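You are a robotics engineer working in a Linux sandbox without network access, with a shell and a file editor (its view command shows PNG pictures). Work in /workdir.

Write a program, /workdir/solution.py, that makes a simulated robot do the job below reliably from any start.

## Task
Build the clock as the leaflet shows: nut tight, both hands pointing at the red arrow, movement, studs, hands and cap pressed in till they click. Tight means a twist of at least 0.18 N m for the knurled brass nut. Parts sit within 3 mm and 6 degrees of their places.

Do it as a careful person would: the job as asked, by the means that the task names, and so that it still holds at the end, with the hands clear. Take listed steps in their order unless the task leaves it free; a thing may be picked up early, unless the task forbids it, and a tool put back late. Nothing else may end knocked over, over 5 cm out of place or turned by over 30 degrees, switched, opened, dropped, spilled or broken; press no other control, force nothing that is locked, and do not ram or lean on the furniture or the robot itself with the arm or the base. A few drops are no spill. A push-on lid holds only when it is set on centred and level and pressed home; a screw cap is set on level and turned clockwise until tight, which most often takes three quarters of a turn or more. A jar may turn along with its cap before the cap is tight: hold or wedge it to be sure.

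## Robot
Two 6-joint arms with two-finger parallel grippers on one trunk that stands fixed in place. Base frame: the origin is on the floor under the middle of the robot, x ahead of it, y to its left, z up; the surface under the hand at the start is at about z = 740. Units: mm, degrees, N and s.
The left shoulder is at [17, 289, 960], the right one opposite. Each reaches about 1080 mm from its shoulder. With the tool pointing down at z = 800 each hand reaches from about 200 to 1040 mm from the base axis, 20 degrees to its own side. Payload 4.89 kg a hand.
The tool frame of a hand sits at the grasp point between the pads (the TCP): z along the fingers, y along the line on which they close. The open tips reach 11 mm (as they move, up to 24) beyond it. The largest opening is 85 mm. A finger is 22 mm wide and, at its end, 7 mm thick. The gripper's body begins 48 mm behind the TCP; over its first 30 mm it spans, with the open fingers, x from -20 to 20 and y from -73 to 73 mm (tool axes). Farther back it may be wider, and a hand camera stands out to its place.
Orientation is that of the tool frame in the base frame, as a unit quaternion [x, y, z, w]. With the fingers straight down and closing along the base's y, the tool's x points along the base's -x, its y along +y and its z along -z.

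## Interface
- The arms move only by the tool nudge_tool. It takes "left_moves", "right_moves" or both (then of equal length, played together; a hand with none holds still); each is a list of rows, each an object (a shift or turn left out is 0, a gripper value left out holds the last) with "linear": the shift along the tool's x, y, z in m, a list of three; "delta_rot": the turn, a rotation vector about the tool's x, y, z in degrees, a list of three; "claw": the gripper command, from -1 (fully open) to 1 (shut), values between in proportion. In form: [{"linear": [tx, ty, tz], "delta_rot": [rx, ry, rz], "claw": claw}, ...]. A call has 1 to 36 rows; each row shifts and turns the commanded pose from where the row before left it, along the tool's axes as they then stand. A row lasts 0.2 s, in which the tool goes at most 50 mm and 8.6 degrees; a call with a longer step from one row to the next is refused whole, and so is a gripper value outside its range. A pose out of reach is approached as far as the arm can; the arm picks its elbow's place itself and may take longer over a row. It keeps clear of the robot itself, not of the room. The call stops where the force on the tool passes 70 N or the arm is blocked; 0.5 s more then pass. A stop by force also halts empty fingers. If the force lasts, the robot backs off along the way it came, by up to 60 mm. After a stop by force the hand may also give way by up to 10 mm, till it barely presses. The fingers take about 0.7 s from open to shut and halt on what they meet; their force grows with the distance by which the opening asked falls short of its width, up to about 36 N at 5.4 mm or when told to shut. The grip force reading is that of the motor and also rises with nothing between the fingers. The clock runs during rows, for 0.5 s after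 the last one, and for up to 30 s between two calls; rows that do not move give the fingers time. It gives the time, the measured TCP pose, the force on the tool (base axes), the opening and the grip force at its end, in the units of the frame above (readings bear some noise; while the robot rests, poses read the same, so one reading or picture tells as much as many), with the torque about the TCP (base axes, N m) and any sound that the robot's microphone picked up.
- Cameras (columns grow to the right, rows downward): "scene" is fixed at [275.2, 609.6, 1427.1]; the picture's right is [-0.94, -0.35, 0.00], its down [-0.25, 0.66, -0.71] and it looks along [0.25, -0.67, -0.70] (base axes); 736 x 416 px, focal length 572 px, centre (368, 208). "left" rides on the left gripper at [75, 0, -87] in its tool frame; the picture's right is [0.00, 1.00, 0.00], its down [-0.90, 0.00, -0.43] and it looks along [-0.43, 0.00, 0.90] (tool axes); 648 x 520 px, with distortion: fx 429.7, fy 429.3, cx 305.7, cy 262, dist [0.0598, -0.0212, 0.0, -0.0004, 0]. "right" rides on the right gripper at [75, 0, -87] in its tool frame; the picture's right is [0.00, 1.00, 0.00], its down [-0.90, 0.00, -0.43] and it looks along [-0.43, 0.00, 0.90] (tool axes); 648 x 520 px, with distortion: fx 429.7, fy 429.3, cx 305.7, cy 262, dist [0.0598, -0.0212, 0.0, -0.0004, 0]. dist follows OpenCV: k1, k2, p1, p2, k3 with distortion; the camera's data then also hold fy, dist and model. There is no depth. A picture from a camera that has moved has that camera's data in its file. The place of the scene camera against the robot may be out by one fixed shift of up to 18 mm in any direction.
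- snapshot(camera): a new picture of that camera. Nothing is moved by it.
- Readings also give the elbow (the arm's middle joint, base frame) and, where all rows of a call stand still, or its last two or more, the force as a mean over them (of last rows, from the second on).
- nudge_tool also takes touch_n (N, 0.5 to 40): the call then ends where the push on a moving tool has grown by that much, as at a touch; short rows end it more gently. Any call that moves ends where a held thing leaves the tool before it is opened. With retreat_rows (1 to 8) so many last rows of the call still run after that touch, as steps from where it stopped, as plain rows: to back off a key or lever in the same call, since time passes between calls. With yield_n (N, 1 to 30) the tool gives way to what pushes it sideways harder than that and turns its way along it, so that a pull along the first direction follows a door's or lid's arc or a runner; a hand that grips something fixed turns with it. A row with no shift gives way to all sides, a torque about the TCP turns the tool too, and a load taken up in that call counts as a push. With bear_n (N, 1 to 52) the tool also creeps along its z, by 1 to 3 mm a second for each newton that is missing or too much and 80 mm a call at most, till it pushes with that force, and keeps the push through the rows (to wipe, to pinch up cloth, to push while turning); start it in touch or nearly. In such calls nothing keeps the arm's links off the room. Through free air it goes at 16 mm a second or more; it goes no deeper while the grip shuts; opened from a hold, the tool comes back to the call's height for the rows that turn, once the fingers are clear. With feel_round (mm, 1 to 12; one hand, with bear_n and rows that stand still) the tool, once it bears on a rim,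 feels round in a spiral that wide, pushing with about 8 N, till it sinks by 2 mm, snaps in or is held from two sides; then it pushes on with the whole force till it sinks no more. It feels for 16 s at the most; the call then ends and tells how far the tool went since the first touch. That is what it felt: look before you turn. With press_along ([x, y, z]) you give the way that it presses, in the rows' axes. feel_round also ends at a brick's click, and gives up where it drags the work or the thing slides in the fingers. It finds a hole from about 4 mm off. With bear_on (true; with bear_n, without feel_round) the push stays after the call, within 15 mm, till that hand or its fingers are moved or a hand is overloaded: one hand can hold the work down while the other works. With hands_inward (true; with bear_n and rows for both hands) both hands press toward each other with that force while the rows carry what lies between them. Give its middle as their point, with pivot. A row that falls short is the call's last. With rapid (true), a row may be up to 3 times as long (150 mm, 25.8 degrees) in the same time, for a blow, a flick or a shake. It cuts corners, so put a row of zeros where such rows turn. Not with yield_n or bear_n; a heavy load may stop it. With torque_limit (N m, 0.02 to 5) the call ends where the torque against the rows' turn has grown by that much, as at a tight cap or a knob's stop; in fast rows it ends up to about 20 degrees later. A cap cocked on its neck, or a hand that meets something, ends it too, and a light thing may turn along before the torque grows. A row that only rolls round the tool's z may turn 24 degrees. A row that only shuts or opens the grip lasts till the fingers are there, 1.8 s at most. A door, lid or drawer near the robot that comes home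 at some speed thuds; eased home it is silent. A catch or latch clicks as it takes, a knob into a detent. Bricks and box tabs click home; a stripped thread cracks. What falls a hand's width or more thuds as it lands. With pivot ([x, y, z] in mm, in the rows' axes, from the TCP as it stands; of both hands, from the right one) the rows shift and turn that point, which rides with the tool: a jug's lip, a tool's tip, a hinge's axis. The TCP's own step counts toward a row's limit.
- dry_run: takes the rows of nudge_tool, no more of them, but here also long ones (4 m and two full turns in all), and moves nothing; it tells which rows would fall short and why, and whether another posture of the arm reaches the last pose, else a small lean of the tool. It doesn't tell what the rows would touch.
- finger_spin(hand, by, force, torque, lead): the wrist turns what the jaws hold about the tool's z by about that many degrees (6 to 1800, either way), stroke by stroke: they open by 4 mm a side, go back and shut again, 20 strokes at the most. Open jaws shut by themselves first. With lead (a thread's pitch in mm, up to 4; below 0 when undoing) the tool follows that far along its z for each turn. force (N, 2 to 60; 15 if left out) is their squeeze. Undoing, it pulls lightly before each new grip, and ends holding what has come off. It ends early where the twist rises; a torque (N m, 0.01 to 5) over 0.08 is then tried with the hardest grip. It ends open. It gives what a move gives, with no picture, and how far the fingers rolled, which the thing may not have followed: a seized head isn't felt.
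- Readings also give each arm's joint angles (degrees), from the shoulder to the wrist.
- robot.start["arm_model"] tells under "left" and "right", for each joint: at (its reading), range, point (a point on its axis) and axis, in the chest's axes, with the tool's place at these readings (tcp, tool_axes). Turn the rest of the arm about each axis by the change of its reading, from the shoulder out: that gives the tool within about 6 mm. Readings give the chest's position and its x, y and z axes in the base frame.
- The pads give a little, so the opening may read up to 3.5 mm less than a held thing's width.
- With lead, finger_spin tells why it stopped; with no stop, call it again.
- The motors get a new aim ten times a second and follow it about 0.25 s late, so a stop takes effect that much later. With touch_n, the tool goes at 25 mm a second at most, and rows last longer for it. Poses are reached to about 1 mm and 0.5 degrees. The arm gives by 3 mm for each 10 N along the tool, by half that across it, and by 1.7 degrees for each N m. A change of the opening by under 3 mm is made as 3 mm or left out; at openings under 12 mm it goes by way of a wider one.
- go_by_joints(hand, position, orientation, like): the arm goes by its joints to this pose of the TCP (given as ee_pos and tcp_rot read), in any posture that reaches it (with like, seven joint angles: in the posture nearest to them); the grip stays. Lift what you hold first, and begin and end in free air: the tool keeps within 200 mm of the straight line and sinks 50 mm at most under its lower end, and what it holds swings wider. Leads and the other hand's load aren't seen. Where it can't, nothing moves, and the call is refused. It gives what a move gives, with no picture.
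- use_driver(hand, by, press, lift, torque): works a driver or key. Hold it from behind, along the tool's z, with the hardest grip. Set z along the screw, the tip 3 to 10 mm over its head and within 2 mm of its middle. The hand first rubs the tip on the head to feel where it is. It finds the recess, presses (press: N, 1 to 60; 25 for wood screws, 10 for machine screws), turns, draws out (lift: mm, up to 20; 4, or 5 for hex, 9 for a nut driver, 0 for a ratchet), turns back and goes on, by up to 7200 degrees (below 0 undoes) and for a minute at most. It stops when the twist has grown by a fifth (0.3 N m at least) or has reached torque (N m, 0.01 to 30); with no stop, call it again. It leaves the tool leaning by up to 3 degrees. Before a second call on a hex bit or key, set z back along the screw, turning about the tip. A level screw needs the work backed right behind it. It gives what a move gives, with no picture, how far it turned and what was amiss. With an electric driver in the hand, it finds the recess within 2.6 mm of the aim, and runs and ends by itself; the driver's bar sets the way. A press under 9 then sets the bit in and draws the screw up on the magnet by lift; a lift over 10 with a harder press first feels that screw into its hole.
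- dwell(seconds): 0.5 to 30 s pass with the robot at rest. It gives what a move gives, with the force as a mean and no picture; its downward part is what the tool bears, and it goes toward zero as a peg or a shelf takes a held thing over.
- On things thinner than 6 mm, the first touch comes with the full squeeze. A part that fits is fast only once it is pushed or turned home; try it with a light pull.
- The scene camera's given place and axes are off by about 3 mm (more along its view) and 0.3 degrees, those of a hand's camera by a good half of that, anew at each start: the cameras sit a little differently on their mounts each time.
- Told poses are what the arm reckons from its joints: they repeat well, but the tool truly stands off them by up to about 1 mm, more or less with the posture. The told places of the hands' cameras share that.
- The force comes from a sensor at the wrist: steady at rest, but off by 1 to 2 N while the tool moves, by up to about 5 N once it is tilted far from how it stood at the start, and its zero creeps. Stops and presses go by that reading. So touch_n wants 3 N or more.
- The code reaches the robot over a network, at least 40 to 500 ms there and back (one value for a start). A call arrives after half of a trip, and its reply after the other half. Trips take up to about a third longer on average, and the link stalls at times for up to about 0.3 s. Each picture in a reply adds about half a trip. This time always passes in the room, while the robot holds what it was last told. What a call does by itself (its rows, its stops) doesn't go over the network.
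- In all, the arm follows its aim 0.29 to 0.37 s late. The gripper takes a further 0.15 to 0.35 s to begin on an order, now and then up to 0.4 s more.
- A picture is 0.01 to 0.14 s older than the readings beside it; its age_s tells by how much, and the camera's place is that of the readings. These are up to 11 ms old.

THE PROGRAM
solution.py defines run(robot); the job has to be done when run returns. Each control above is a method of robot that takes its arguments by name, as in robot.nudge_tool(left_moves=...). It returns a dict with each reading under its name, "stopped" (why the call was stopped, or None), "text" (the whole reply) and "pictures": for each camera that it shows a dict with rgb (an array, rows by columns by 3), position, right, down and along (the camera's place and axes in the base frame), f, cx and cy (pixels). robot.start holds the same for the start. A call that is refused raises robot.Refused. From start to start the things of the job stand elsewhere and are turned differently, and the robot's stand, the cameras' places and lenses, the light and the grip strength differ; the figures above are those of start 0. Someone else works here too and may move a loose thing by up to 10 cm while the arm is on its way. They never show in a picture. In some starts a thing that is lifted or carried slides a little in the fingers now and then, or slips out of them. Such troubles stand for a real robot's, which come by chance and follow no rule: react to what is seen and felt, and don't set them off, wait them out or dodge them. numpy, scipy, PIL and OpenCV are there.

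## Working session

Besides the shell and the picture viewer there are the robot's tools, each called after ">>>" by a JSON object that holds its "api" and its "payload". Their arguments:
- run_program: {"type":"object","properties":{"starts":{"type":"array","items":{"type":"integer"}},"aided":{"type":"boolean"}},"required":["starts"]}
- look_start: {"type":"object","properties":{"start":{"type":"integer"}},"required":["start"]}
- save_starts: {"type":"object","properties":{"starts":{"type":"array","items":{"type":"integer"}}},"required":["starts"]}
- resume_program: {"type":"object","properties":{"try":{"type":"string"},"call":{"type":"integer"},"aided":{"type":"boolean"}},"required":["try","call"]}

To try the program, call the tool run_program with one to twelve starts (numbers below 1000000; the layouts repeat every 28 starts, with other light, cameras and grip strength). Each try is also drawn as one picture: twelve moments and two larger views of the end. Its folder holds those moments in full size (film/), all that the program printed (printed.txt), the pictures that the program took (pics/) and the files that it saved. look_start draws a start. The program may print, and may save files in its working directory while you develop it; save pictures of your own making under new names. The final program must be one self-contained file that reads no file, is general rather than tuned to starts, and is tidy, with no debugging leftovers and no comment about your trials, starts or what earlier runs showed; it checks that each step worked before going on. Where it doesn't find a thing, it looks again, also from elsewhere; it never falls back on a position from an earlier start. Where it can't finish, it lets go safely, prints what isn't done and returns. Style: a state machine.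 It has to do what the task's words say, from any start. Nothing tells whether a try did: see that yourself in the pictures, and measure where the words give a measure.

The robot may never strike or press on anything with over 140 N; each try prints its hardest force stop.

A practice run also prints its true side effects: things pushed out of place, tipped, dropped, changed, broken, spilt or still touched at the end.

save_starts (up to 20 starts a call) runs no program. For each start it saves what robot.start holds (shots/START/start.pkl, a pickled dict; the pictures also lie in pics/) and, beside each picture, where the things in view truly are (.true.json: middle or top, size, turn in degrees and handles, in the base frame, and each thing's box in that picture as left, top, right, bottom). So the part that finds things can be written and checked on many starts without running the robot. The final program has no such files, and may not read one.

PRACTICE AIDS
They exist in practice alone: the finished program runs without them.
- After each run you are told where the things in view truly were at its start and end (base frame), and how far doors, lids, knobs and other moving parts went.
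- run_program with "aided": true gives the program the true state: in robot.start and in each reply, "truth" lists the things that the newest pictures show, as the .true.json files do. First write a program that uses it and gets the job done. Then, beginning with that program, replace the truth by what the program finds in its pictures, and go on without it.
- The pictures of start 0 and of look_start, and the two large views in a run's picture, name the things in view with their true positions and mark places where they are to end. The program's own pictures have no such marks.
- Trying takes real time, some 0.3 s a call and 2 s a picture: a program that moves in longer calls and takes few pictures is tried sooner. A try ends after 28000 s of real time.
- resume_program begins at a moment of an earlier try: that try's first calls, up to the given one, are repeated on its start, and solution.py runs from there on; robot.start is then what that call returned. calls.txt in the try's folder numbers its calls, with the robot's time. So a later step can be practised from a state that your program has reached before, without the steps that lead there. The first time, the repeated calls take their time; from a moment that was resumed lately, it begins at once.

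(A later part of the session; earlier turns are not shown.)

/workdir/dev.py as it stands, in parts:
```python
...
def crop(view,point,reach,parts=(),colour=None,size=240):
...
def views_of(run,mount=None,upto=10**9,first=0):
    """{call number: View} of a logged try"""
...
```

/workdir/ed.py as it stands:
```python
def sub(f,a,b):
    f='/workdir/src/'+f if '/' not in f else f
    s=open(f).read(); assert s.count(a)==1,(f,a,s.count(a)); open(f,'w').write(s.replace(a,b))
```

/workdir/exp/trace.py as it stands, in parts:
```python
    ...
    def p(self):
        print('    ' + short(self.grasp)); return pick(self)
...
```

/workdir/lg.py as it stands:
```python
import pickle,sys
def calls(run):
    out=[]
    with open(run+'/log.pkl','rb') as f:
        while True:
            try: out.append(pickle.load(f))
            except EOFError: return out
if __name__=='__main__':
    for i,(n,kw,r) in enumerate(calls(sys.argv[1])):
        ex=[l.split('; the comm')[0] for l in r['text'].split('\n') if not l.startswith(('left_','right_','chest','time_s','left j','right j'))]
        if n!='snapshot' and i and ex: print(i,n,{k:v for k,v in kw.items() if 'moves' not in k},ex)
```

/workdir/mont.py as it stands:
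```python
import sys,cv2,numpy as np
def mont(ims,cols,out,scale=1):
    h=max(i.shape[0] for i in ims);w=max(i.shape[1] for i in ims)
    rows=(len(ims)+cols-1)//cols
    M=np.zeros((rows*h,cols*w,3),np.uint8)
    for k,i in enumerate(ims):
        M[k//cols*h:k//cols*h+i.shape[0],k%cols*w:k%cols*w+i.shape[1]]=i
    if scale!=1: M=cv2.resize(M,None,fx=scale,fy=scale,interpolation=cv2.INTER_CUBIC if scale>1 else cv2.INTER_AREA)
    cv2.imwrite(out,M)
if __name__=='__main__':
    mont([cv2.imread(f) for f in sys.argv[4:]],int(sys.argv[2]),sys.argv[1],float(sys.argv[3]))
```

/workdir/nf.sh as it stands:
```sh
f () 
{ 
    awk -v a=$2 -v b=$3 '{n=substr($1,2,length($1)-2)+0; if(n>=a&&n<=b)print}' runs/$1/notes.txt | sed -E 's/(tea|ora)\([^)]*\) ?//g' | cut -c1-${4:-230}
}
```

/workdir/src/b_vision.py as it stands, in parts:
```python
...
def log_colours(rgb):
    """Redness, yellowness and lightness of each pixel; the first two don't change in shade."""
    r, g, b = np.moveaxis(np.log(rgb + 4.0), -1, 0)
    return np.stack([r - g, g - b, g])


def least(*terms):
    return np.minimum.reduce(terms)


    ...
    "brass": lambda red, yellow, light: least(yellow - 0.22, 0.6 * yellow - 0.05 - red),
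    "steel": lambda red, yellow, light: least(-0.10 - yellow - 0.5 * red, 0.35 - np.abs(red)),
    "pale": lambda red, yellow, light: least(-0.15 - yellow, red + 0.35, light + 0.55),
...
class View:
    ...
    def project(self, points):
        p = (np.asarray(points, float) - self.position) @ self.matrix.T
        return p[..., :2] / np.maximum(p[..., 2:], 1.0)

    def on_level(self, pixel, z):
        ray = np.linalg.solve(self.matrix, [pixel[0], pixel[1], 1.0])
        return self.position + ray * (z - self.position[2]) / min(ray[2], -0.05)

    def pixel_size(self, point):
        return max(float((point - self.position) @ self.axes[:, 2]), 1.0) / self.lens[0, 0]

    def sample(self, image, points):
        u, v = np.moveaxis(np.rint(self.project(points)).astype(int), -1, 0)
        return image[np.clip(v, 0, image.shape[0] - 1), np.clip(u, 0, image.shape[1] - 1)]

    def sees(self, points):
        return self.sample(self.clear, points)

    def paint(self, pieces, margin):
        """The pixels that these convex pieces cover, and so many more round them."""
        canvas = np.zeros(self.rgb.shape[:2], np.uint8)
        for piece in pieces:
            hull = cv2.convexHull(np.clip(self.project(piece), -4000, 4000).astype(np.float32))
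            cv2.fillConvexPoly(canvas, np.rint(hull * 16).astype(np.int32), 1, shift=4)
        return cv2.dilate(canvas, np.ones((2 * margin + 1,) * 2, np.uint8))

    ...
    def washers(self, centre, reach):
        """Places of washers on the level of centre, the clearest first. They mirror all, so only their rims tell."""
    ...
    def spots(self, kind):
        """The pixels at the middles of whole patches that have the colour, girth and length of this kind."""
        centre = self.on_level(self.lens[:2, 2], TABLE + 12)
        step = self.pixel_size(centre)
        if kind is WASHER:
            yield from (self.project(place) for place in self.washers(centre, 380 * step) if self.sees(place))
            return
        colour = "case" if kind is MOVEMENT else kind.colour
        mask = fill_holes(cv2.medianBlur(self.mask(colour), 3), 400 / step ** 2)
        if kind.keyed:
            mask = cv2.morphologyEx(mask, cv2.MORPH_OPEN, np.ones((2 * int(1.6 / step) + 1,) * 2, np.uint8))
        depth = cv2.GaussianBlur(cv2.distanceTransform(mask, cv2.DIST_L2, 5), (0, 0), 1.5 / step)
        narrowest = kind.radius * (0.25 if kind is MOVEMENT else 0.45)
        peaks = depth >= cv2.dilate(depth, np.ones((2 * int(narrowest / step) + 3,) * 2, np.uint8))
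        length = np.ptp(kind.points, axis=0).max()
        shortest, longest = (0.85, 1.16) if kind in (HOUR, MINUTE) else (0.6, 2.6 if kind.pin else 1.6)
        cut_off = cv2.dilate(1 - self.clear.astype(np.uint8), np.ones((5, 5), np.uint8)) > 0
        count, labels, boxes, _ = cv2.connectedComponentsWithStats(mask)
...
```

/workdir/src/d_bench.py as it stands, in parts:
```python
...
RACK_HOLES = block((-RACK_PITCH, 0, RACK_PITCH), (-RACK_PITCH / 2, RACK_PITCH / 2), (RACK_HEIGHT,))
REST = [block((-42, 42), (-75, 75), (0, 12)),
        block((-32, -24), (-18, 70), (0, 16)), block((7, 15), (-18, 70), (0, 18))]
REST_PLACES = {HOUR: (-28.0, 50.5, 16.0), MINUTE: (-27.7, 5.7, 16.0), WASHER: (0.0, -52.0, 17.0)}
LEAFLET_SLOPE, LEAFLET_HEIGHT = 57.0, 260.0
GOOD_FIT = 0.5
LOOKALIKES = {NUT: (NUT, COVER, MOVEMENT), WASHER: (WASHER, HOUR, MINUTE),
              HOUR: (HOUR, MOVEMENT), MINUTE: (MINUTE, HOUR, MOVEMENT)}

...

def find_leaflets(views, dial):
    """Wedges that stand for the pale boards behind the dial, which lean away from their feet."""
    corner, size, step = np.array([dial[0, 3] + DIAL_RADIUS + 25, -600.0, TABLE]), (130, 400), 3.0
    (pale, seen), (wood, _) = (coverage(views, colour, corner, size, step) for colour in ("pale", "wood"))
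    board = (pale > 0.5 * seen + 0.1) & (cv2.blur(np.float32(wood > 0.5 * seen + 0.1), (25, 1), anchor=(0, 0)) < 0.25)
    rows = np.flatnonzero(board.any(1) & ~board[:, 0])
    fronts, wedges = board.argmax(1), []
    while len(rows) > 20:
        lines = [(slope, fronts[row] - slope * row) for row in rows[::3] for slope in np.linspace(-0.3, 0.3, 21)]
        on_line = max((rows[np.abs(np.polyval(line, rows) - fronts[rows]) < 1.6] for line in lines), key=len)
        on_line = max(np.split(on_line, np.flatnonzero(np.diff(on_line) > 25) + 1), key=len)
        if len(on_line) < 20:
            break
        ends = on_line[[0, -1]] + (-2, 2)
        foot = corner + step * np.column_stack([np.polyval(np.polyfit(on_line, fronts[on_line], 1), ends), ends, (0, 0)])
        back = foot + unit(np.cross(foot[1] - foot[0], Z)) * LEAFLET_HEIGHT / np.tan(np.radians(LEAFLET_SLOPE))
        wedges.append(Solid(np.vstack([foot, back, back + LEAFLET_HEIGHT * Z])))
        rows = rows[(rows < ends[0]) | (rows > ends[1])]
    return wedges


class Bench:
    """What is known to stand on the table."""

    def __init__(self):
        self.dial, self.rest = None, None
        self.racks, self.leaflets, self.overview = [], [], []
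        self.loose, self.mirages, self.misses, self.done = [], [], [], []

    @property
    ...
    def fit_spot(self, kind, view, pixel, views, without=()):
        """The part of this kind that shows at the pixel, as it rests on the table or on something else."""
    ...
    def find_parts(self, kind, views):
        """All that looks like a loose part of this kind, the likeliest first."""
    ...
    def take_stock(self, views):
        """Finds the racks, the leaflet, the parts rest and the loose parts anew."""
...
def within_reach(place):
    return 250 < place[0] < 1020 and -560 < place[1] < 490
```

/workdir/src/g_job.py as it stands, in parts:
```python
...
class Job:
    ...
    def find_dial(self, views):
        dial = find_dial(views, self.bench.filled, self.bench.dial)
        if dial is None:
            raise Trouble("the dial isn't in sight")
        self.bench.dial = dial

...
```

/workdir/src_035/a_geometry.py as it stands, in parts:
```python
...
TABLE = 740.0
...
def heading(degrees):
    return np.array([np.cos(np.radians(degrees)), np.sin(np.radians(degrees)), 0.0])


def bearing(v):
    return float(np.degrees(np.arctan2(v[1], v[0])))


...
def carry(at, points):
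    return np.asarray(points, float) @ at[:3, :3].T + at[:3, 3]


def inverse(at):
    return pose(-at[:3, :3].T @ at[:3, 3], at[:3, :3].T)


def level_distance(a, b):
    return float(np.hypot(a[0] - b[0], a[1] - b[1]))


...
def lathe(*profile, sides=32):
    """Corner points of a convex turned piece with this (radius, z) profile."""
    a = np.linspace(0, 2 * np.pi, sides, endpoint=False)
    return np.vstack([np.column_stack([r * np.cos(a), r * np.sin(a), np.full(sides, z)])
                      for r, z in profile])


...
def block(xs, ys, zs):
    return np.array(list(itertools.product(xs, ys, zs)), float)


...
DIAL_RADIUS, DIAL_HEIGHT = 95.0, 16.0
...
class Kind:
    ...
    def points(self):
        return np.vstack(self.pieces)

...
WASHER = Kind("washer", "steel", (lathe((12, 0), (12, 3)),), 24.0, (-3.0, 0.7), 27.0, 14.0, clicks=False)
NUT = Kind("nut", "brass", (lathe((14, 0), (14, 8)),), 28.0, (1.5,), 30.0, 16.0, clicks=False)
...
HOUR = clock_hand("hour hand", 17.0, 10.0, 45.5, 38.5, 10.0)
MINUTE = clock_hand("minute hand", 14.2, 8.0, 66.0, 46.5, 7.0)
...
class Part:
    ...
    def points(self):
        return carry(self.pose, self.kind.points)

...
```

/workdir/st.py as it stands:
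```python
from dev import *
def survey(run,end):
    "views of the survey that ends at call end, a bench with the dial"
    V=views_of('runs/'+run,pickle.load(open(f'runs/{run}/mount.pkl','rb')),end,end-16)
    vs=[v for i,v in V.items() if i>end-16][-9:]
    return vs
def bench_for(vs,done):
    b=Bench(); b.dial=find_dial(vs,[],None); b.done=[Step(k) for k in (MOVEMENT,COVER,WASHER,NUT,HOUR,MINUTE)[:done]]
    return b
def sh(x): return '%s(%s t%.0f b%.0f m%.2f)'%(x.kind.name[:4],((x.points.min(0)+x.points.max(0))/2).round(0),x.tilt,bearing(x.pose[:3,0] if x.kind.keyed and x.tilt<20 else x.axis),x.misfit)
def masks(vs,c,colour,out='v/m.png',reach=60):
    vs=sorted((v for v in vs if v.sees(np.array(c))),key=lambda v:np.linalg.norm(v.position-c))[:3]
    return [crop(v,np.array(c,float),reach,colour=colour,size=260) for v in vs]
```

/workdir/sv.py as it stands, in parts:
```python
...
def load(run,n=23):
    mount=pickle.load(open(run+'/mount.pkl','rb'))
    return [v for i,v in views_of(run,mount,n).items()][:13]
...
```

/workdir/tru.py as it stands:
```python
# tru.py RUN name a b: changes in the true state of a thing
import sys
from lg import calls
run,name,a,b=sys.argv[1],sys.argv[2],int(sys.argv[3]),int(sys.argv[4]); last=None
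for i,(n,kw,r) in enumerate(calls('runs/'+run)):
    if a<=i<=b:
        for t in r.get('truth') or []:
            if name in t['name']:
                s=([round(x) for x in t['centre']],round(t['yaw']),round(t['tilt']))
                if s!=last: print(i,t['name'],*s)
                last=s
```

View /workdir/v/m.png

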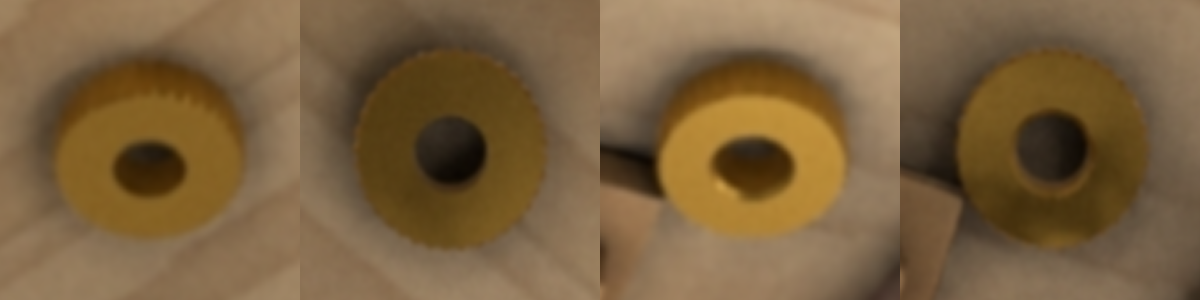

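```bash
cd /workdir; . nf.sh; for a in "0 159 200" "4 173 250" "7 138 190"; do set -- $a; echo "== $1"; f 037_start$1 $2 $3 170| grep  'take_stock\|look_closer\|adjust\|washer:\|G(' | sed -E 's/dial .*(was\()/\1/' | head -12; python3 tru.py 037_start$1 washer $2 400 | head -5; done; cat dv.py
```

```text
== 0
[159] washer: it slipped out of the fingers
[175]    take_stock dial [655.7 -21.8 740.5] b-91.0 racks 2 rest True n=17 cap(677,-348,7 t0 m0.05) nut(402,-306,4 t0 m0.02) hou(664,-195,20 t0 m0.10) min(672,-239,20 t0 
[175]    errand G(right SET_IN c8 open34 lean0 wash([ 729.9 -281.2  752. ] t0 b0 m0.10))
[179]    look_closer wash([ 729.8 -281.5  752. ] t0 b0 m0.16) err[-1.2  0.5  4.5] y-55 t180
[179]     G(right SET_IN c8 open34 lean0 wash([ 729.8 -281.5  752. ] t0 b0 m0.16))
[181]    adjust [-0.5  0.3 -1. ] m0.06
[183] washer: the fingers met something 3 mm too early
[200]    take_stock dial [655.7 -22.  740. ] b-91.1 racks 2 rest True n=17 cap(678,-348,6 t0 m0.06) nut(402,-306,4 t0 m0.03) hou(664,-195,20 t0 m0.09) min(671,-239,20 t0 
[200]    errand G(right SET_IN c68 open34 lean0 wash([ 730.  -280.8  752. ] t0 b0 m0.16)) cpu3
159 steel washer [731, -282, 749] -55 180
183 steel washer [730, -281, 749] -55 180
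== 4
[173] washer: it slipped out of the fingers
[189]    take_stock dial [633.5  36.  740.9] b3.6 racks 2 rest True n=17 cap(629,-339,6 t0 m0.11) nut(479,-318,4 t0 m0.10) hou(666,-130,20 t0 m0.17) min(575,446,20 t0 m0.
[189]    errand G(right SET_IN c10 open31 lean0 wash([ 679.8 -192.6  752. ] t0 b0 m0.09))
[193]    look_closer wash([ 680.3 -192.7  752. ] t0 b0 m0.20) err[-0.7  0.3  4.5] y-69 t0
[193]     G(right SET_IN c10 open31 lean0 wash([ 680.3 -192.7  752. ] t0 b0 m0.20))
[195]    adjust [-0.7 -0.1 -0.9] m0.03
[197] washer: the fingers met something 9 mm too early
[214]    take_stock dial [633.6  35.8 740.6] b3.5 racks 2 rest True n=17 cap(629,-339,6 t0 m0.09) nut(478,-318,4 t0 m0.10) hou(666,-130,20 t0 m0.18) min(661,-174,20 t0 m0
[214]    errand G(right SET_ASIDE c42 open24 lean0 minu([ 660.6 -174.3  756. ] t0 b-6 m0.28))
[218]    look_closer minu([ 660.9 -174.3  756. ] t0 b-6 m0.33)
[218]     G(right SET_ASIDE c42 open24 lean0 minu([ 660.9 -174.3  756. ] t0 b-6 m0.33))
[220]    adjust [ 0.3 -0.3 -0.2] m0.19
173 steel washer [681, -193, 749] -69 0
== 7
[138] washer: it slipped out of the fingers
[154]    take_stock dial [694.2 -22.2 741. ] b109.0 racks 2 rest True n=17 cap(694,-393,7 t0 m0.07) nut(791,-378,4 t0 m0.06) hou(756,-183,20 t0 m0.12) min(755,-229,20 t0 
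[154]    errand G(left SET_IN c9 open34 lean0 wash([711.1  19.5 757. ] t0 b0 m0.09))
[159]    look_closer wash([712.3  19.9 757. ] t0 b0 m0.12)
[159]     G(left SET_IN c9 open34 lean0 wash([712.3  19.9 757. ] t0 b0 m0.12))
[161]    adjust [ 0.  -0.3 -1.2] m0.54
[164] washer: the fingers closed to 0 mm, not to 24 mm
[182]    take_stock dial [694.5 -22.3 740.9] b109.0 racks 2 rest True n=17 cap(694,-393,7 t0 m0.08) nut(792,-379,4 t0 m0.06) hou(756,-183,20 t0 m0.10) min(756,-229,20 t0 
[182]    errand G(left SET_IN c69 open34 lean0 wash([711.8  19.8 757. ] t0 b0 m0.03))
[187]    look_closer wash([712.4  20.  757. ] t0 b0 m0.12)
[187]     G(left SET_IN c69 open34 lean0 wash([712.4  20.  757. ] t0 b0 m0.12))
[189]    adjust [-0.3 -0.4 -1.2] m0.54
138 steel washer [746, -150, 746] -31 22
# dv.py RUN:name ...: crops of the last survey views round the true place of a thing
from dev import *
ims=[]
for spec in sys.argv[1:]:
    run,name=spec.split(':')[:2]; upto=int((spec.split(':')+['1000000'])[2])
    L=calls('runs/'+run); tr=None
    for i,(n,k,r) in enumerate(L[:upto+1]):
        for t in r.get('truth') or []:
            if name in t['name']: tr=t; last=i
    if tr is None: tr={"centre":json.loads(spec.split(":")[3])}; last=min(upto,len(L)-1)
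    del L
    V=views_of('runs/'+run,pickle.load(open(f'runs/{run}/mount.pkl','rb')),upto,last-22)
    c=np.array(tr['centre']); print(spec,last,{k:v for k,v in tr.items() if k in('centre','yaw','tilt','size')})
    vs=sorted((v for i,v in V.items() if i>last-22 and v.sees(c)),key=lambda v:np.linalg.norm(v.position-c))[:3]
    row=[crop(v,c,60,size=200) for v in vs]; row+=[np.zeros((200,200,3),np.uint8)]*(3-len(row))
    cv2.putText(row[0],run[4:]+' '+name,(2,14),0,.45,(0,0,255),1); ims+=row
mont(ims,6,'v/m.png')
```

```bash
cd /workdir; cat > t.py <<'EOF'
from dev import *
ims=[]
for run,items in (('037_start0',[(177,(731,-282,749)),(179,(731,-282,749)),(181,(731,-282,749))]),('037_start4',[(191,(681,-193,749)),(193,(681,-193,749)),(195,(681,-193,749))]),('037_start7',[(157,(712,20,757)),(159,(712,20,757))])):
    V=views_of('runs/'+run,pickle.load(open(f'runs/{run}/mount.pkl','rb')),items[-1][0],items[0][0]-18)
    ims+=[crop(V[i],np.array(c,float),60,size=380) for i,c in items]
c=np.array([746,-150,746.]); v=min((v for i,v in V.items() if 138<i<155 and v.sees(c)),key=lambda v:np.linalg.norm(v.position-c)); ims.append(crop(v,c,60,size=380))
mont(ims,3,'v/m.png')
EOF
python3 t.py
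```

```text
(no output)
```

View /workdir/v/m.png

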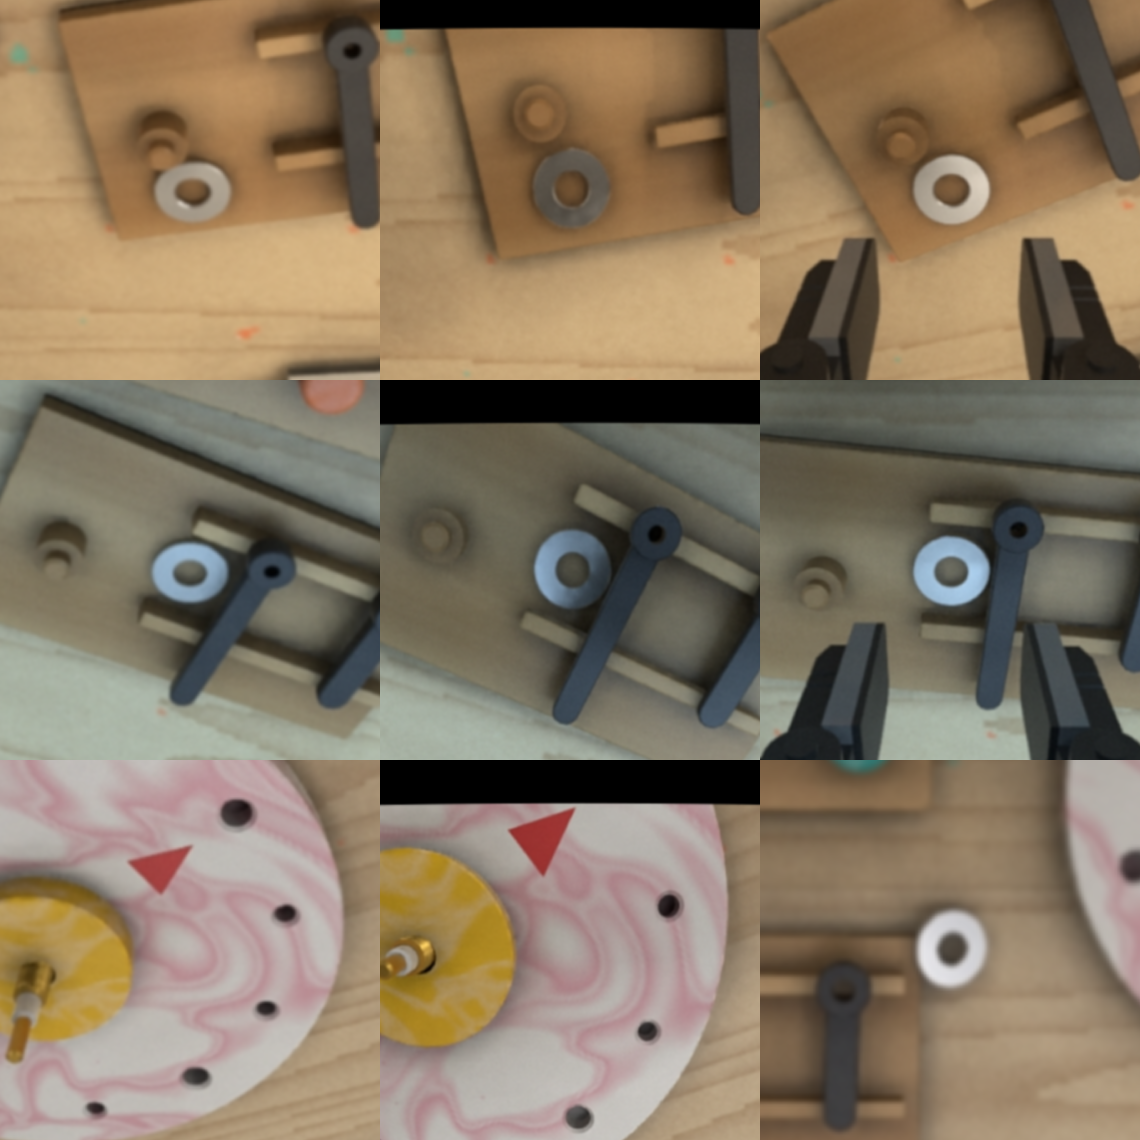

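```bash
cd /workdir; . nf.sh; f 037_start11 296 325 200 | sed -E 's/dial .*(hou\()/\1/' | head -8; f 037_start1 318 350 200 | sed -E 's/dial .*n=//' | grep take_stock;  f 037_start9 52 110 170 | grep -v 'locate\|grip' | sed -E 's/dial .*(mov\()/\1/' | tail -24; python3 tru.py 037_start1 hour 316 330;  python3 tru.py 037_start11 hour 280 330; cat > t.py <<'EOF'
from st import *
ims=[]
for run,end,c,col in (('037_start1',334,(638,-99,756),'dark'),('037_start13',187,(770,-75,760),'brass'),('037_start9',470,(715,37,762),'red')):
    ims+=masks(survey(run,end),c,col)
V=views_of('runs/037_start11',pickle.load(open(f'runs/037_start11/mount.pkl','rb')),302,299)
vs=[v for i,v in V.items() if i>298]; ims+=[crop(v,np.array([635,-65,760.]),60,colour='dark',size=260) for v in vs]
mont(ims,6,'v/m.png')
EOF
python3 t.py
```

```text
[298]    take_stock hou(646,-73,20 t0 m0.06) min(769,-234,20 t0 m0.10) cpu8
[298]    errand G(right SET_IN c1 open27 lean0 hour([646.3 -73.4 756. ] t0 b127 m0.06))
[298] LOOK hour hand t732
[302]    look_closer None
[302] hour hand: the hour hand isn't where it was seen
[302] RECOVER hour hand t747
[302] SURVEY hour hand t747
[318]    take_stock hou(647,-73,18 t0 m0.06) min(769,-234,20 t0 m0.10) cpu8
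[334]    take_stock 15 cap(685,-308,7 t0 m0.06) hou(625,-109,4 t0 m0.34) min(648,-158,20 t0 m0.13) cpu12
[70]    take_stock mov(701,25,23 t0 m0.23) cap(634,-347,6 t0 m0.05) nut(718,-370,4 t0 m0.01
[70]    errand G(left SET_IN c0 open19 lean0 move([700.9  25.  754.8] t0 b-152 m0.23))
[70] LOOK movement t160
[75]    look_closer move([699.7  24.9 754.8] t0 b-155 m0.27) err[-1.6 -1.4 -1.1] y4 t0 cpu4
[75]     G(left SET_IN c0 open19 lean0 move([699.7  24.9 754.8] t0 b-155 m0.27))
[75] PICK movement t201
[77]    adjust [-0.1 -0.1 -0. ] m0.19
[79]    touch 4N 1.9 stop
[81] SET_IN movement t218
[83]    fit_held moved [-0.7  0.2 -0.9] turn 92.2 m0.26 err[-2.2  1.3  0.3] y-23 t0
[85]    fit_held moved [-0.5 -0.1 -0.6] turn 0.1 m0.19 err[-1.  -0.5  0.1] y69 t0
[87]    touch 7N 16.2 stop
[88]    feel_in [-0.8, 0.4, -0.3] z795.8
[91]    fit_held moved [-0.1 -0.  -0.1] turn 1.3 m0.20 err[-0.6 -0.7  0.6] y70 t0
[93]    touch 7N 16.1 stop
[94]    feel_in [1.7, 3.1, 0.2] z796.1
[97]    fit_held moved [-0.3 -0.  -0.4] turn 2.8 m0.17 err[-0.1 -0.8  0.4] y73 t0
[99]    touch 7N 16.5 stop
[100]    feel_in [-0.7, -1.9, -1.3] | it sank and bears again, or is held from two sides z794.7
[101] movement: it doesn't go into its seat
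[101] RECOVER movement t291
[102] SET_ASIDE movement t292
[104]    touch 4N 6.9 stop
[106] SURVEY movement t303
```

View /workdir/v/m.png

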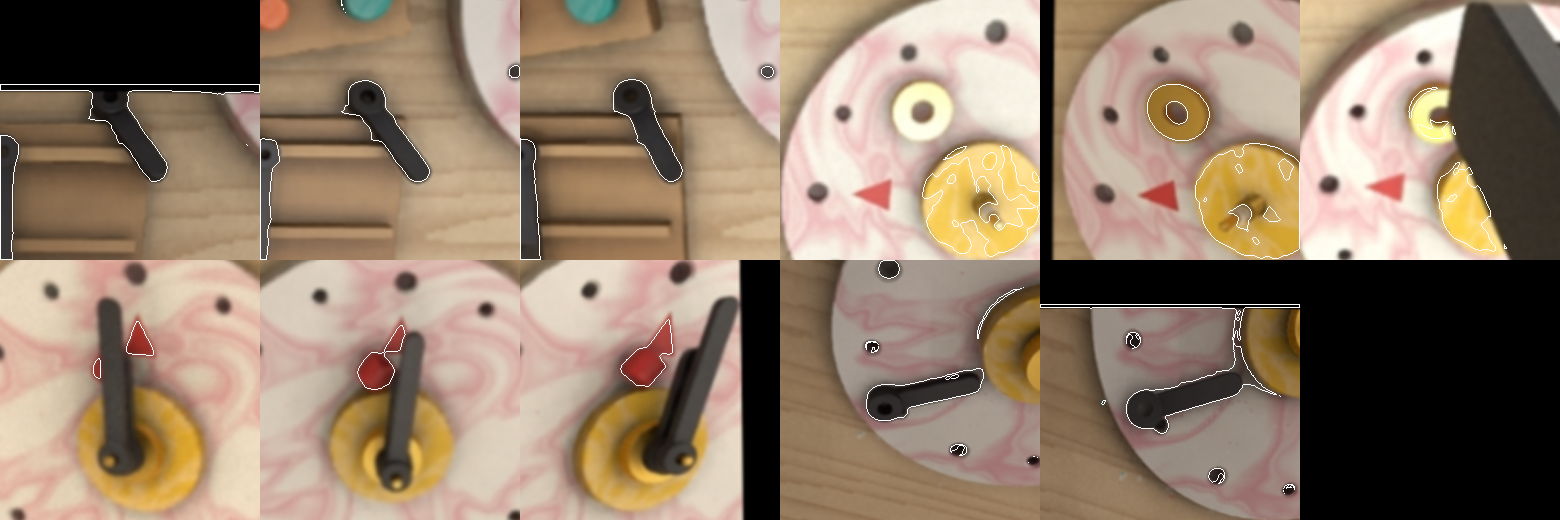

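```bash
cd /workdir; ls -d runs/*/ | wc -l; for r in runs/0[0-2]*/ runs/03[0-5]*/; do [ -f $r/notes.txt ] && grep -q 'FINISH' $r/notes.txt && echo $r; done > /tmp/full.txt; wc -l < /tmp/full.txt; for r in runs/0[0-2]*/ runs/03[0-5]*/; do [ -f $r/notes.txt ] && awk -v r=$r '/^\[[0-9]*\] [A-Z_]+ /{st=$2} /slipped out|shifted in/{print r, st, $0}' $r/notes.txt; done | sed 's/runs\///; s/ stud at.*clock//; s/the fingers//' | awk '{s=$1; sub(/.*start/,"",s); k=s" "$2" "$4" "$5" "$6" "$7; if(!(k in a))print $0; a[k]=1}' | cut -c1-80
```

```text
118
53
023_start1/ SET_IN [138] washer: it slipped out of 
024_start1/ PICK [273] orange: it slipped out of 
024_start15/ HAND_OVER [336] orange: it slipped out of 
025_start13/ PICK [476] hour hand: it has shifted in 
025_start13/ SET_ASIDE [478] hour hand: it slipped out of 
025_start35/ PICK [52] cover: it has shifted in 
025_start35/ SET_ASIDE [54] cover: it slipped out of 
026_start34/ SET_ASIDE [62] cover: it slipped out of 
026_start36/ SET_IN [45] movement: it slipped out of 
026_start36/ PICK [549] orange: it slipped out of 
026_start46/ PICK [458] hour hand: it slipped out of 
030_start33/ SET_ASIDE [440] orange: it slipped out of 
030_start49/ HAND_OVER [539] cap: it slipped out of 
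035_start122/ SET_IN [255] orange: it slipped out of 
```

```bash
cd /workdir; cat > t.py <<'EOF'
from st import *
run='037_start4'
mount=pickle.load(open(f'runs/{run}/mount.pkl','rb'))
V=views_of('runs/'+run,mount,290,0)
vs=[v for i,v in V.items() if i<=30]
b=Bench(); b.dial=find_dial(vs[-6:],[],None); b.take_stock(vs)
print([sh(p) for p in b.loose if p.kind in REST_PLACES], b.rest[:3,3], bearing(b.rest[:3,0]))
def ortho(v,z,step=0.33):
    n=(int(110/step),int(180/step)); c=carry(b.rest,(-55,-90,z)); ax=b.rest[:3,:3]
    M=v.matrix@np.column_stack([ax[:,0]*step,ax[:,1]*step,c-v.position])
    im=cv2.warpPerspective(v.rgb,M,n,flags=cv2.INTER_LINEAR|cv2.WARP_INVERSE_MAP); im=np.uint8(np.clip(im*1.3,0,255))[:,:,::-1].copy()
    for x in range(-50,51,10):
        for y in range(-80,81,10): cv2.circle(im,(int((x+55)/step),int((y+90)/step)),2 if x==0 or y==0 else 1,(0,0,255),-1)
    return im
near=[i for i,v in V.items() if i>185 and v.sees(carry(b.rest,(0,-20,10))) and np.linalg.norm(v.position-b.rest[:3,3])<260]
print(near,[ (inverse(b.rest)@np.r_[V[i].position,1])[:3].round() for i in near])
mont([ortho(V[i],z) for z in (8,17) for i in (191,193,near[-3],near[-1])],4,'v/m.png')
EOF
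python3 t.py
```

```text
['hour([ 684. -129.  760.] t0 b-5 m0.18)', 'minu([ 691. -176.  760.] t0 b-6 m0.21)', 'wash([ 684. -233.  758.] t0 b0 m0.05)'] [ 688.98 -182.14  740.  ] -5.464987631493692
[191, 193, 195, 218, 230, 232, 234, 265, 267, 269] [array([-149.,  -78.,  187.]), array([-29., -20., 187.]), array([-80., -18., 167.]), array([-48.,  -5., 194.]), array([-168.,  -17.,  194.]), array([-48.,  41., 193.]), array([-101.,   50.,  173.]), array([-147.,  -78.,  187.]), array([-28., -21., 187.]), array([-76., -39., 160.])]
```

View /workdir/v/m.png

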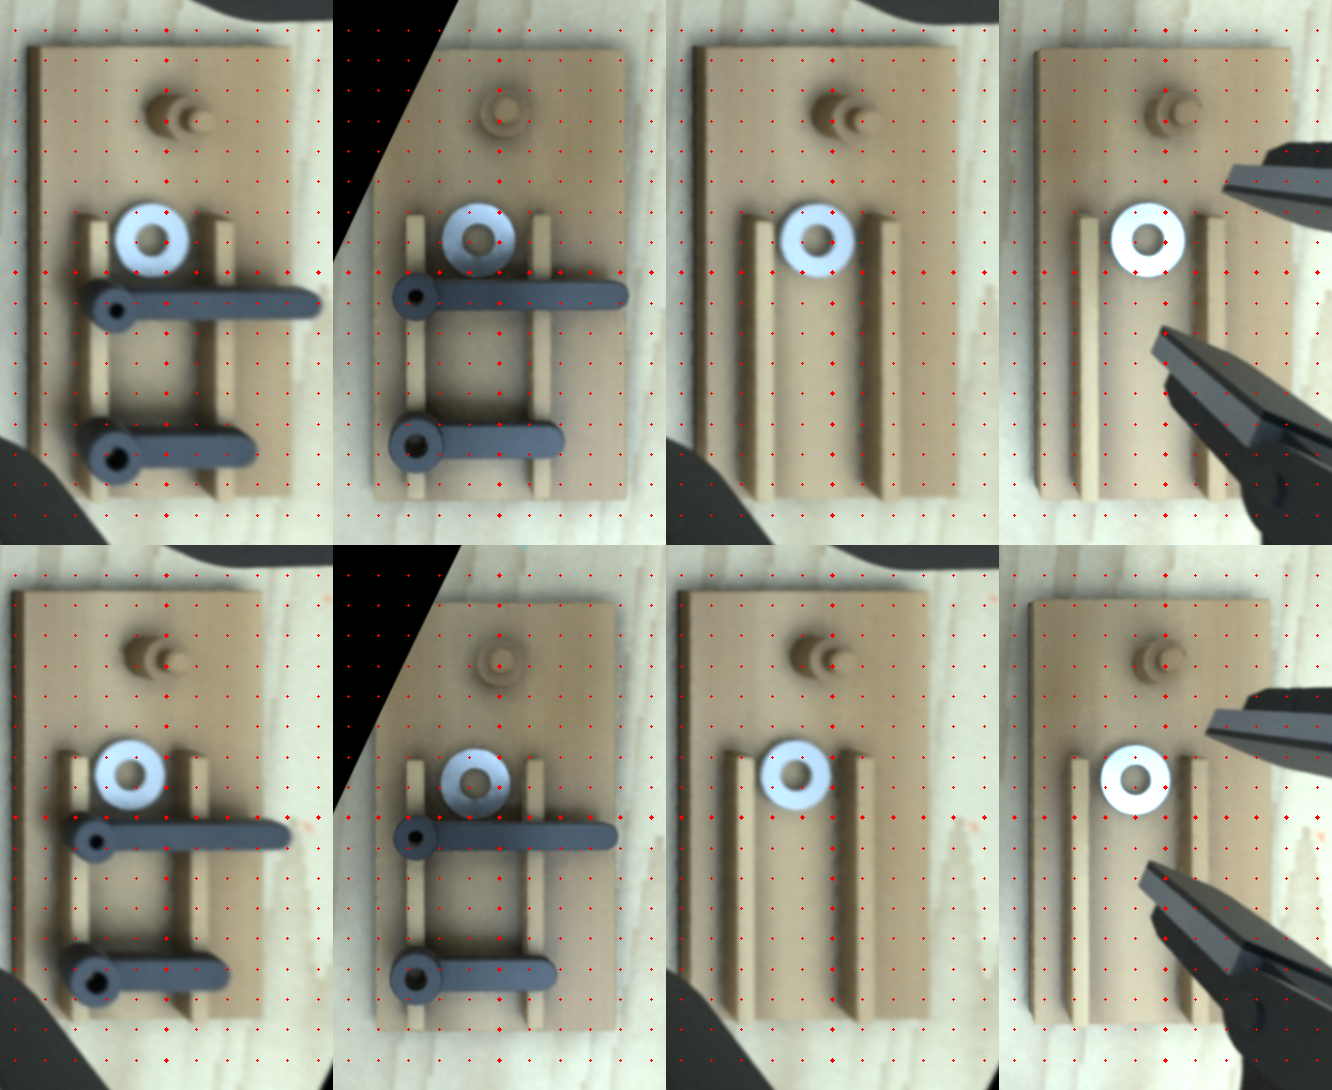

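```bash
cd /workdir; cat > t.py <<'EOF'
from st import *
ims=[]
for end in (117,152):
    vs=survey('037_start13',end); b=bench_for(vs,2); b.take_stock(vs)
    print('leaflets',[l.points[:2].round().tolist() for l in b.leaflets])
    b.loose=[p for p in b.loose if p.kind is not WASHER]
    W=b.find_parts(WASHER,vs); print([sh(p) for p in W])
    ims+=masks(vs,W[0].middle,'steel')[:2]
vs=survey('037_start13',187); b=bench_for(vs,3); print(b.dial[:3,3])
for v in vs:
    for px in v.spots(NUT):
        pl=v.on_level(px,TABLE+12)
        if level_distance(pl,(770,-75))<25:
            print('spot',pl,v.position,[sh(b.fit_spot(NUT,v,px,[v,o])) for o in vs if o is not v and o.sees(pl)],sh(b.fit_spot(NUT,v,px,[v])))
mont(ims,4,'v/m.png')
EOF
python3 t.py; cat > t2.py <<'EOF'
from dev import *
face=np.array([radius * heading(a) for radius in (7.0, 10.3) for a in range(0, 360, 20)])
out=[];seen=set()
for d in sorted(glob.glob('runs/03*'),reverse=True)+sorted(glob.glob('runs/02[3-9]*')):
    s=d.split('start')[1]
    if s in seen or not glob.glob(d+'/mount.pkl'): continue
    seen.add(s)
    if len(seen)>22: break
    V=views_of(d,pickle.load(open(d+'/mount.pkl','rb')),17,0)
    for v in V.values():
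        c=v.on_level(v.lens[:2,2],TABLE+18); lc=log_colours(v.rgb)-v.wood[:,None,None]
        for p in v.washers(c,380*v.pixel_size(c)):
            if v.sees(p) and within_reach(p): out.append((s,p[:2].round(),np.percentile(v.sample(lc[0],p+face),[20,50,80]).round(2)))
out.sort(key=lambda o:-o[2][2])
print(len(out))
for o in out[:22]: print(*o)
EOF
python3 t2.py
```

```text
leaflets [[[1145.0, -507.0, 740.0], [1152.0, -243.0, 740.0]], [[927.0, -72.0, 740.0], [928.0, 201.0, 740.0]], [[1159.0, 198.0, 740.0], [1173.0, 405.0, 740.0]]]
['wash([956. -97. 758.] t0 b0 m0.01)', 'wash([ 989. -151.  758.] t0 b0 m0.02)', 'wash([ 988. -181.  758.] t0 b0 m0.02)', 'wash([ 783. -330.  759.] t0 b0 m0.17)', 'wash([803. -52. 766.] t0 b0 m0.47)']
leaflets [[[927.0, -84.0, 740.0], [930.0, 201.0, 740.0]], [[1148.0, -474.0, 740.0], [1152.0, -282.0, 740.0]], [[1166.0, 222.0, 740.0], [1162.0, 405.0, 740.0]]]
['wash([ 989. -154.  758.] t0 b0 m0.02)', 'wash([ 988. -183.  759.] t0 b0 m0.02)', 'wash([955. -98. 759.] t0 b0 m0.02)', 'wash([ 784. -330.  758.] t0 b0 m0.16)', 'wash([772. -70. 759.] t0 b0 m0.50)']
[804.62 -40.09 737.69]
spot [762.99 -74.57 752.  ] [ 690.34  130.76 1128.52] ['nut([763. -71. 757.] t15 b-46 m0.15)', 'nut([762. -70. 759.] t17 b-32 m0.16)', 'nut([762. -69. 760.] t18 b-10 m0.22)', 'nut([762. -70. 758.] t0 b0 m0.66)', 'nut([763. -73. 754.] t14 b-50 m0.17)'] nut([762. -71. 758.] t0 b0 m0.31)
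spot [765.39 -74.35 752.  ] [ 537.35    0.66 1143.2 ] ['nut([760. -72. 762.] t17 b5 m0.15)', 'nut([763. -71. 759.] t0 b0 m0.44)', 'nut([763. -73. 754.] t14 b-49 m0.17)', 'nut([763. -73. 758.] t0 b0 m0.68)'] nut([762. -73. 758.] t0 b0 m0.31)
174
7 [711.  20.] [-0.05  0.01  0.05]
11 [558.  19.] [-0.04  0.01  0.05]
135 [504.  78.] [-0.06  0.01  0.05]
135 [506.  77.] [-0.07  0.02  0.05]
133 [748. -14.] [-0.05  0.02  0.05]
122 [638.   2.] [-0.06  0.02  0.05]
118 [741.  -8.] [-0.04  0.02  0.05]
7 [711.  20.] [-0.04  0.02  0.04]
11 [556.  14.] [-0.07  0.    0.04]
1 [607.  -5.] [-0.04  0.01  0.04]
126 [632.  59.] [-0.1  -0.01  0.04]
122 [639.   0.] [-0.06  0.01  0.04]
118 [742. -10.] [-0.03  0.01  0.04]
0 [629. -58.] [-0.05 -0.01  0.03]
126 [866. -26.] [-0.09 -0.07  0.03]
126 [632.  54.] [-0.11 -0.02  0.03]
124 [693. -51.] [-0.05 -0.01  0.03]
133 [892. 120.] [-0.11 -0.1  -0.  ]
126 [ 892. -107.] [-0.09 -0.08  0.  ]
2 [ 914. -175.] [-0.12 -0.11 -0.01]
11 [904. -88.] [-0.15 -0.09 -0.02]
2 [851. -52.] [-0.09 -0.08 -0.03]
```

View /workdir/v/m.png

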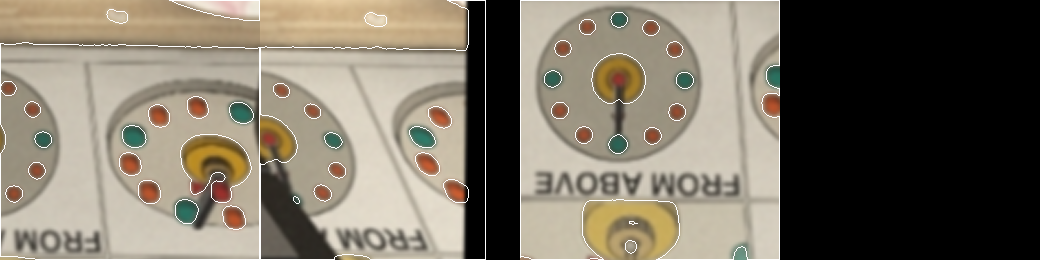

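```bash
cd /workdir; cp -r src src_037; sed -i 's/^for o in out\[:22\].*/for o in out[22:34]+out[-3:]: print(*o)/' t2.py; python3 t2.py; grep -n "mirages\|misses" src/*.py
```

```text
174
135 [893. -42.] [-0.09 -0.08 -0.03]
122 [850. -12.] [-0.08 -0.08 -0.03]
2 [750. 171.] [-0.15 -0.11 -0.04]
2 [855. -40.] [-0.1  -0.09 -0.04]
129 [976. -41.] [-0.08 -0.06 -0.04]
2 [751. 166.] [-0.15 -0.12 -0.05]
0 [841. -56.] [-0.1  -0.09 -0.05]
132 [996. 108.] [-0.09 -0.08 -0.05]
129 [ 929. -106.] [-0.06 -0.06 -0.05]
118 [ 939. -109.] [-0.09 -0.09 -0.05]
4 [822.  50.] [-0.09 -0.08 -0.06]
2 [832. 103.] [-0.11 -0.1  -0.06]
133 [ 755. -234.] [-0.18 -0.18 -0.18]
9 [ 776. -226.] [-0.19 -0.19 -0.19]
72 [ 857. -287.] [-0.2  -0.2  -0.19]
src/d_bench.py:78:        self.loose, self.mirages, self.misses, self.done = [], [], [], []
src/d_bench.py:155:        mirages = sum(other.kind is part.kind and level_distance(other.middle, part.middle) < 12
src/d_bench.py:156:                      for other in self.mirages)
src/d_bench.py:158:        return part.misfit + 0.2 * mirages + far_off + 0.15 * (part.kind in REST_PLACES and not at_rest_level(part))
src/d_bench.py:162:        return sum(level_distance(place, part.middle) < 10 for place in self.misses) % 2 == 1
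src/d_bench.py:200:        self.mirages.append(part)
src/g_job.py:151:        self.bench.misses.append(part.middle)
src/g_job.py:163:        self.bench.misses.pop()
```

```bash
cd /workdir; cat > t2.py <<'EOF'
from ed import sub
import os
def anyf(a,b):
    fs=[f for f in sorted(os.listdir('src')) if f.endswith('.py') and a in open('src/'+f).read()]
    assert len(fs)==1,(a,fs); sub(fs[0],a,b)
anyf('least(-0.10 - yellow - 0.5 * red, 0.35 - np.abs(red)),','least(-0.10 - yellow - 0.5 * red, red + 0.35, 0.015 - red),')
anyf('''        if kind is WASHER:
            yield from (self.project(place) for place in self.washers(centre, 380 * step) if self.sees(place))
            return
''','''        if kind is WASHER:
            yield from (self.project(place) for place in self.washers(centre, 380 * step) if self.sees(place))
''')
anyf('''        if kind is WASHER:
            top = point + kind.middle * Z
            score = view.paint([place - kind.top * Z + kind.points for place in view.washers(top, reach)[:1]], 0) - 0.6
        else:
            score = view.score(kind.colour)
''','''        rims = view.washers(point + kind.middle * Z, reach) if kind is WASHER else []
        score = view.paint([rims[0] - kind.top * Z + kind.points], 0) - 0.6 if rims else view.score(kind.colour)
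''')
anyf('''REST = [block((-42, 42), (-75, 75), (0, 12)),
        block((-32, -24), (-18, 70), (0, 16)), block((7, 15), (-18, 70), (0, 18))]
REST_PLACES = {HOUR: (-28.0, 50.5, 16.0), MINUTE: (-27.7, 5.7, 16.0), WASHER: (0.0, -52.0, 17.0)}
''','''REST_PLACES = {HOUR: (-28.0, 50.5, 16.0), MINUTE: (-27.7, 5.7, 16.0), WASHER: (0.0, -52.0, 17.0)}
REST = [block((-42, 42), (-75, 75), (0, 8)),
        block((-31, -25), (-20, 70), (0, 16)), block((9, 15), (-20, 70), (0, 18)),
        lathe((7.5, -17), (7.5, 0), sides=12) + REST_PLACES[WASHER], lathe((4, 0), (4, 8), sides=8) + REST_PLACES[WASHER]]
''')
anyf('''    corner, size, step = np.array([dial[0, 3] + DIAL_RADIUS + 25, -600.0, TABLE]), (130, 400), 3.0
''','''    corner, size, step = np.array([dial[0, 3] + DIAL_RADIUS, -600.0, TABLE]), (140, 400), 3.0
''')
anyf('''    rows = np.flatnonzero(board.any(1) & ~board[:, 0])
''','''    board &= np.hypot(*(np.moveaxis(np.indices(board.shape), 0, -1) * step + (corner - dial[:3, 3])[1::-1]).T).T > DIAL_RADIUS + 14
    rows = np.flatnonzero(board.any(1) & ~board[:, 0])
''')
EOF
python3 t2.py; cat > t.py <<'EOF'
from dev import *
import sys
new=find_leaflets
src=open('src_037/d_bench.py').read(); a=src.index('def find_leaflets'); exec(src[a:src.index('class Bench')]); old=find_leaflets
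seen=set(); runs=[]
for d in sorted(glob.glob('runs/03*'),reverse=True)+sorted(glob.glob('runs/02[3-9]*'),reverse=True):
    s=int(d.split('start')[1])%28
    if s in seen or not glob.glob(d+'/mount.pkl'): continue
    seen.add(s); runs.append((s,d))
for s,d in sorted(runs)[int(sys.argv[1])::2]:
    try: vs=list(views_of(d,pickle.load(open(d+'/mount.pkl','rb')),30,0).values()); dial=find_dial(vs[-6:],[],None)
    except Exception as e: print(s,d,e); continue
    if dial is None: print(s,d,'no dial'); continue
    f=lambda L:' '.join('(%.0f,%.0f)-(%.0f,%.0f)'%(*l.points[0,:2],*l.points[1,:2]) for l in L if l.points[0,0]<1100)
    print(s,dial[:2,3].round(),'old',f(old(vs,dial)),'new',f(new(vs,dial)),flush=True)
EOF
(python3 t.py 0 > /tmp/a.txt & python3 t.py 1 > /tmp/b.txt; wait); sort -n /tmp/a.txt /tmp/b.txt
```

```text
0 [656. -22.] old (1051,-561)-(1051,-252) (827,-249)-(810,24) (803,399)-(803,603) (1050,189)-(1059,402) (809,21)-(795,177) new (1050,-561)-(1051,-252) (827,-249)-(809,30) (806,399)-(802,603) (1052,189)-(1057,402) (808,27)-(795,177)
1 [572.  22.] old (1050,177)-(1050,453) (773,-315)-(751,117) (1051,-564)-(1056,-345) (803,450)-(804,603) new (1049,177)-(1050,453) (773,-315)-(751,117) (1054,-567)-(1055,-345) (805,450)-(805,603)
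2 [701. -34.] old (826,-237)-(824,195) (1048,-558)-(1050,-267) (1051,201)-(1058,405) new (826,-237)-(826,195) (1047,-558)-(1052,-267) (1052,201)-(1057,405) (802,402)-(802,603)
3 [768.  25.] old (907,-153)-(948,279) (954,447)-(954,528) new (907,-153)-(948,279) (953,447)-(953,528)
4 [634.  36.] old (800,-141)-(799,228) (1047,-558)-(1050,-162) (805,444)-(805,603) (1054,294)-(1055,447) new (1047,-558)-(1049,-132) (801,-135)-(798,228) (804,447)-(804,603) (1053,294)-(1053,450)
5 [486.  -8.] old (848,-285)-(839,141) (855,396)-(855,603) new (848,-285)-(839,141) (854,396)-(854,603)
6 [777.  18.] old (930,-186)-(920,243) (904,453)-(905,603) new (930,-186)-(920,243) (905,453)-(905,603)
7 [695. -22.] old (910,-225)-(856,198) (905,396)-(908,603) new (910,-225)-(856,198) (906,396)-(907,603)
8 [669.  22.] old (965,-234)-(960,192) (954,471)-(957,579) new (966,-234)-(960,-33) (969,-36)-(957,192) (956,474)-(956,579)
9 [741.  37.] old (911,-156)-(878,273) (904,447)-(903,603) new (910,-156)-(878,273) (903,447)-(905,603)
10 [605.  32.] old (1052,-555)-(1051,-201) (828,-195)-(823,231) (1048,258)-(1060,453) (803,450)-(806,603) new (1051,-555)-(1052,-201) (828,-195)-(823,231) (1049,258)-(1058,450) (806,447)-(805,603)
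11 [589. -16.] old (878,-234)-(876,195) (853,402)-(853,603) new (876,-234)-(876,33) (856,402)-(852,600) (876,30)-(877,198)
12 [659. -24.] old (1042,-546)-(1048,-219) (815,-204)-(826,225) (803,396)-(802,603) (1052,225)-(1044,399) new (1044,-549)-(1047,-219) (815,-204)-(826,225) (805,396)-(805,603) (1053,222)-(1044,399)
13 [804. -40.] old (927,-189)-(931,201) new (925,-231)-(930,201) (905,396)-(905,603)
14 [705.  37.] old (840,-204)-(840,126) (1095,-540)-(1098,-219) (855,450)-(855,603) (839,123)-(841,222) new (843,-210)-(839,222) (1096,-537)-(1099,-219) (855,447)-(854,603)
15 [577.  47.] old (874,-186)-(877,246) (854,444)-(853,558) new (876,-186)-(876,246) (851,447)-(856,558)
16 [835. -36.] old (979,-234)-(978,195) new (978,-234)-(978,195) (956,396)-(958,531)
17 [765. -32.] old (906,-267)-(916,162) (904,402)-(903,603) new (905,-267)-(913,-30) (905,402)-(905,603) (914,-33)-(914,162)
18 [605.  48.] old (830,-183)-(869,243) (854,450)-(855,555) new (830,-183)-(869,243) (853,450)-(857,555)
19 [673.  25.] old (876,-258)-(817,159) (1099,177)-(1102,456) (856,453)-(856,603) new (876,-258)-(817,159) (1098,177)-(1104,456) (855,453)-(855,603)
20 [794.  26.] old (974,-90)-(962,342) (956,447)-(956,528) new (975,-90)-(962,342) (955,447)-(955,531)
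21 [722.  22.] old (1098,-534)-(1103,-207) (878,-210)-(879,219) (854,453)-(856,603) new (1097,-534)-(1103,-207) (880,-210)-(878,219) (856,453)-(856,603)
22 [691.  16.] old (831,-159)-(842,270) (1099,-540)-(1100,-156) (1100,267)-(1096,456) (853,453)-(853,603) new (1099,-540)-(1100,-153) (831,-156)-(843,270) (1099,267)-(1096,456) (851,453)-(856,603)
23 [471.  45.] old (879,-198)-(861,228) (854,447)-(853,603) new (879,-201)-(861,228) (854,447)-(854,603)
24 [696. -66.] old (818,-321)-(825,108) (1053,-555)-(1053,-321) (1051,105)-(1059,339) new (803,345)-(804,603) (818,-318)-(826,111) (1054,-555)-(1054,-321) (1052,108)-(1059,339)
25 [627. -38.] old (911,-228)-(905,201) (906,396)-(905,603) new (911,-228)-(906,201) (905,450)-(905,603)
26 [615. -55.] old (850,-276)-(850,150) (1099,-549)-(1100,-306) (856,348)-(854,603) (1097,147)-(1109,333) new (849,-276)-(851,150) (1097,-549)-(1102,-306) (854,348)-(854,603) (1097,147)-(1110,339)
27 [816. -74.] old (938,-309)-(967,102) (954,345)-(954,531) new (936,-330)-(966,102) (956,345)-(953,531)
```

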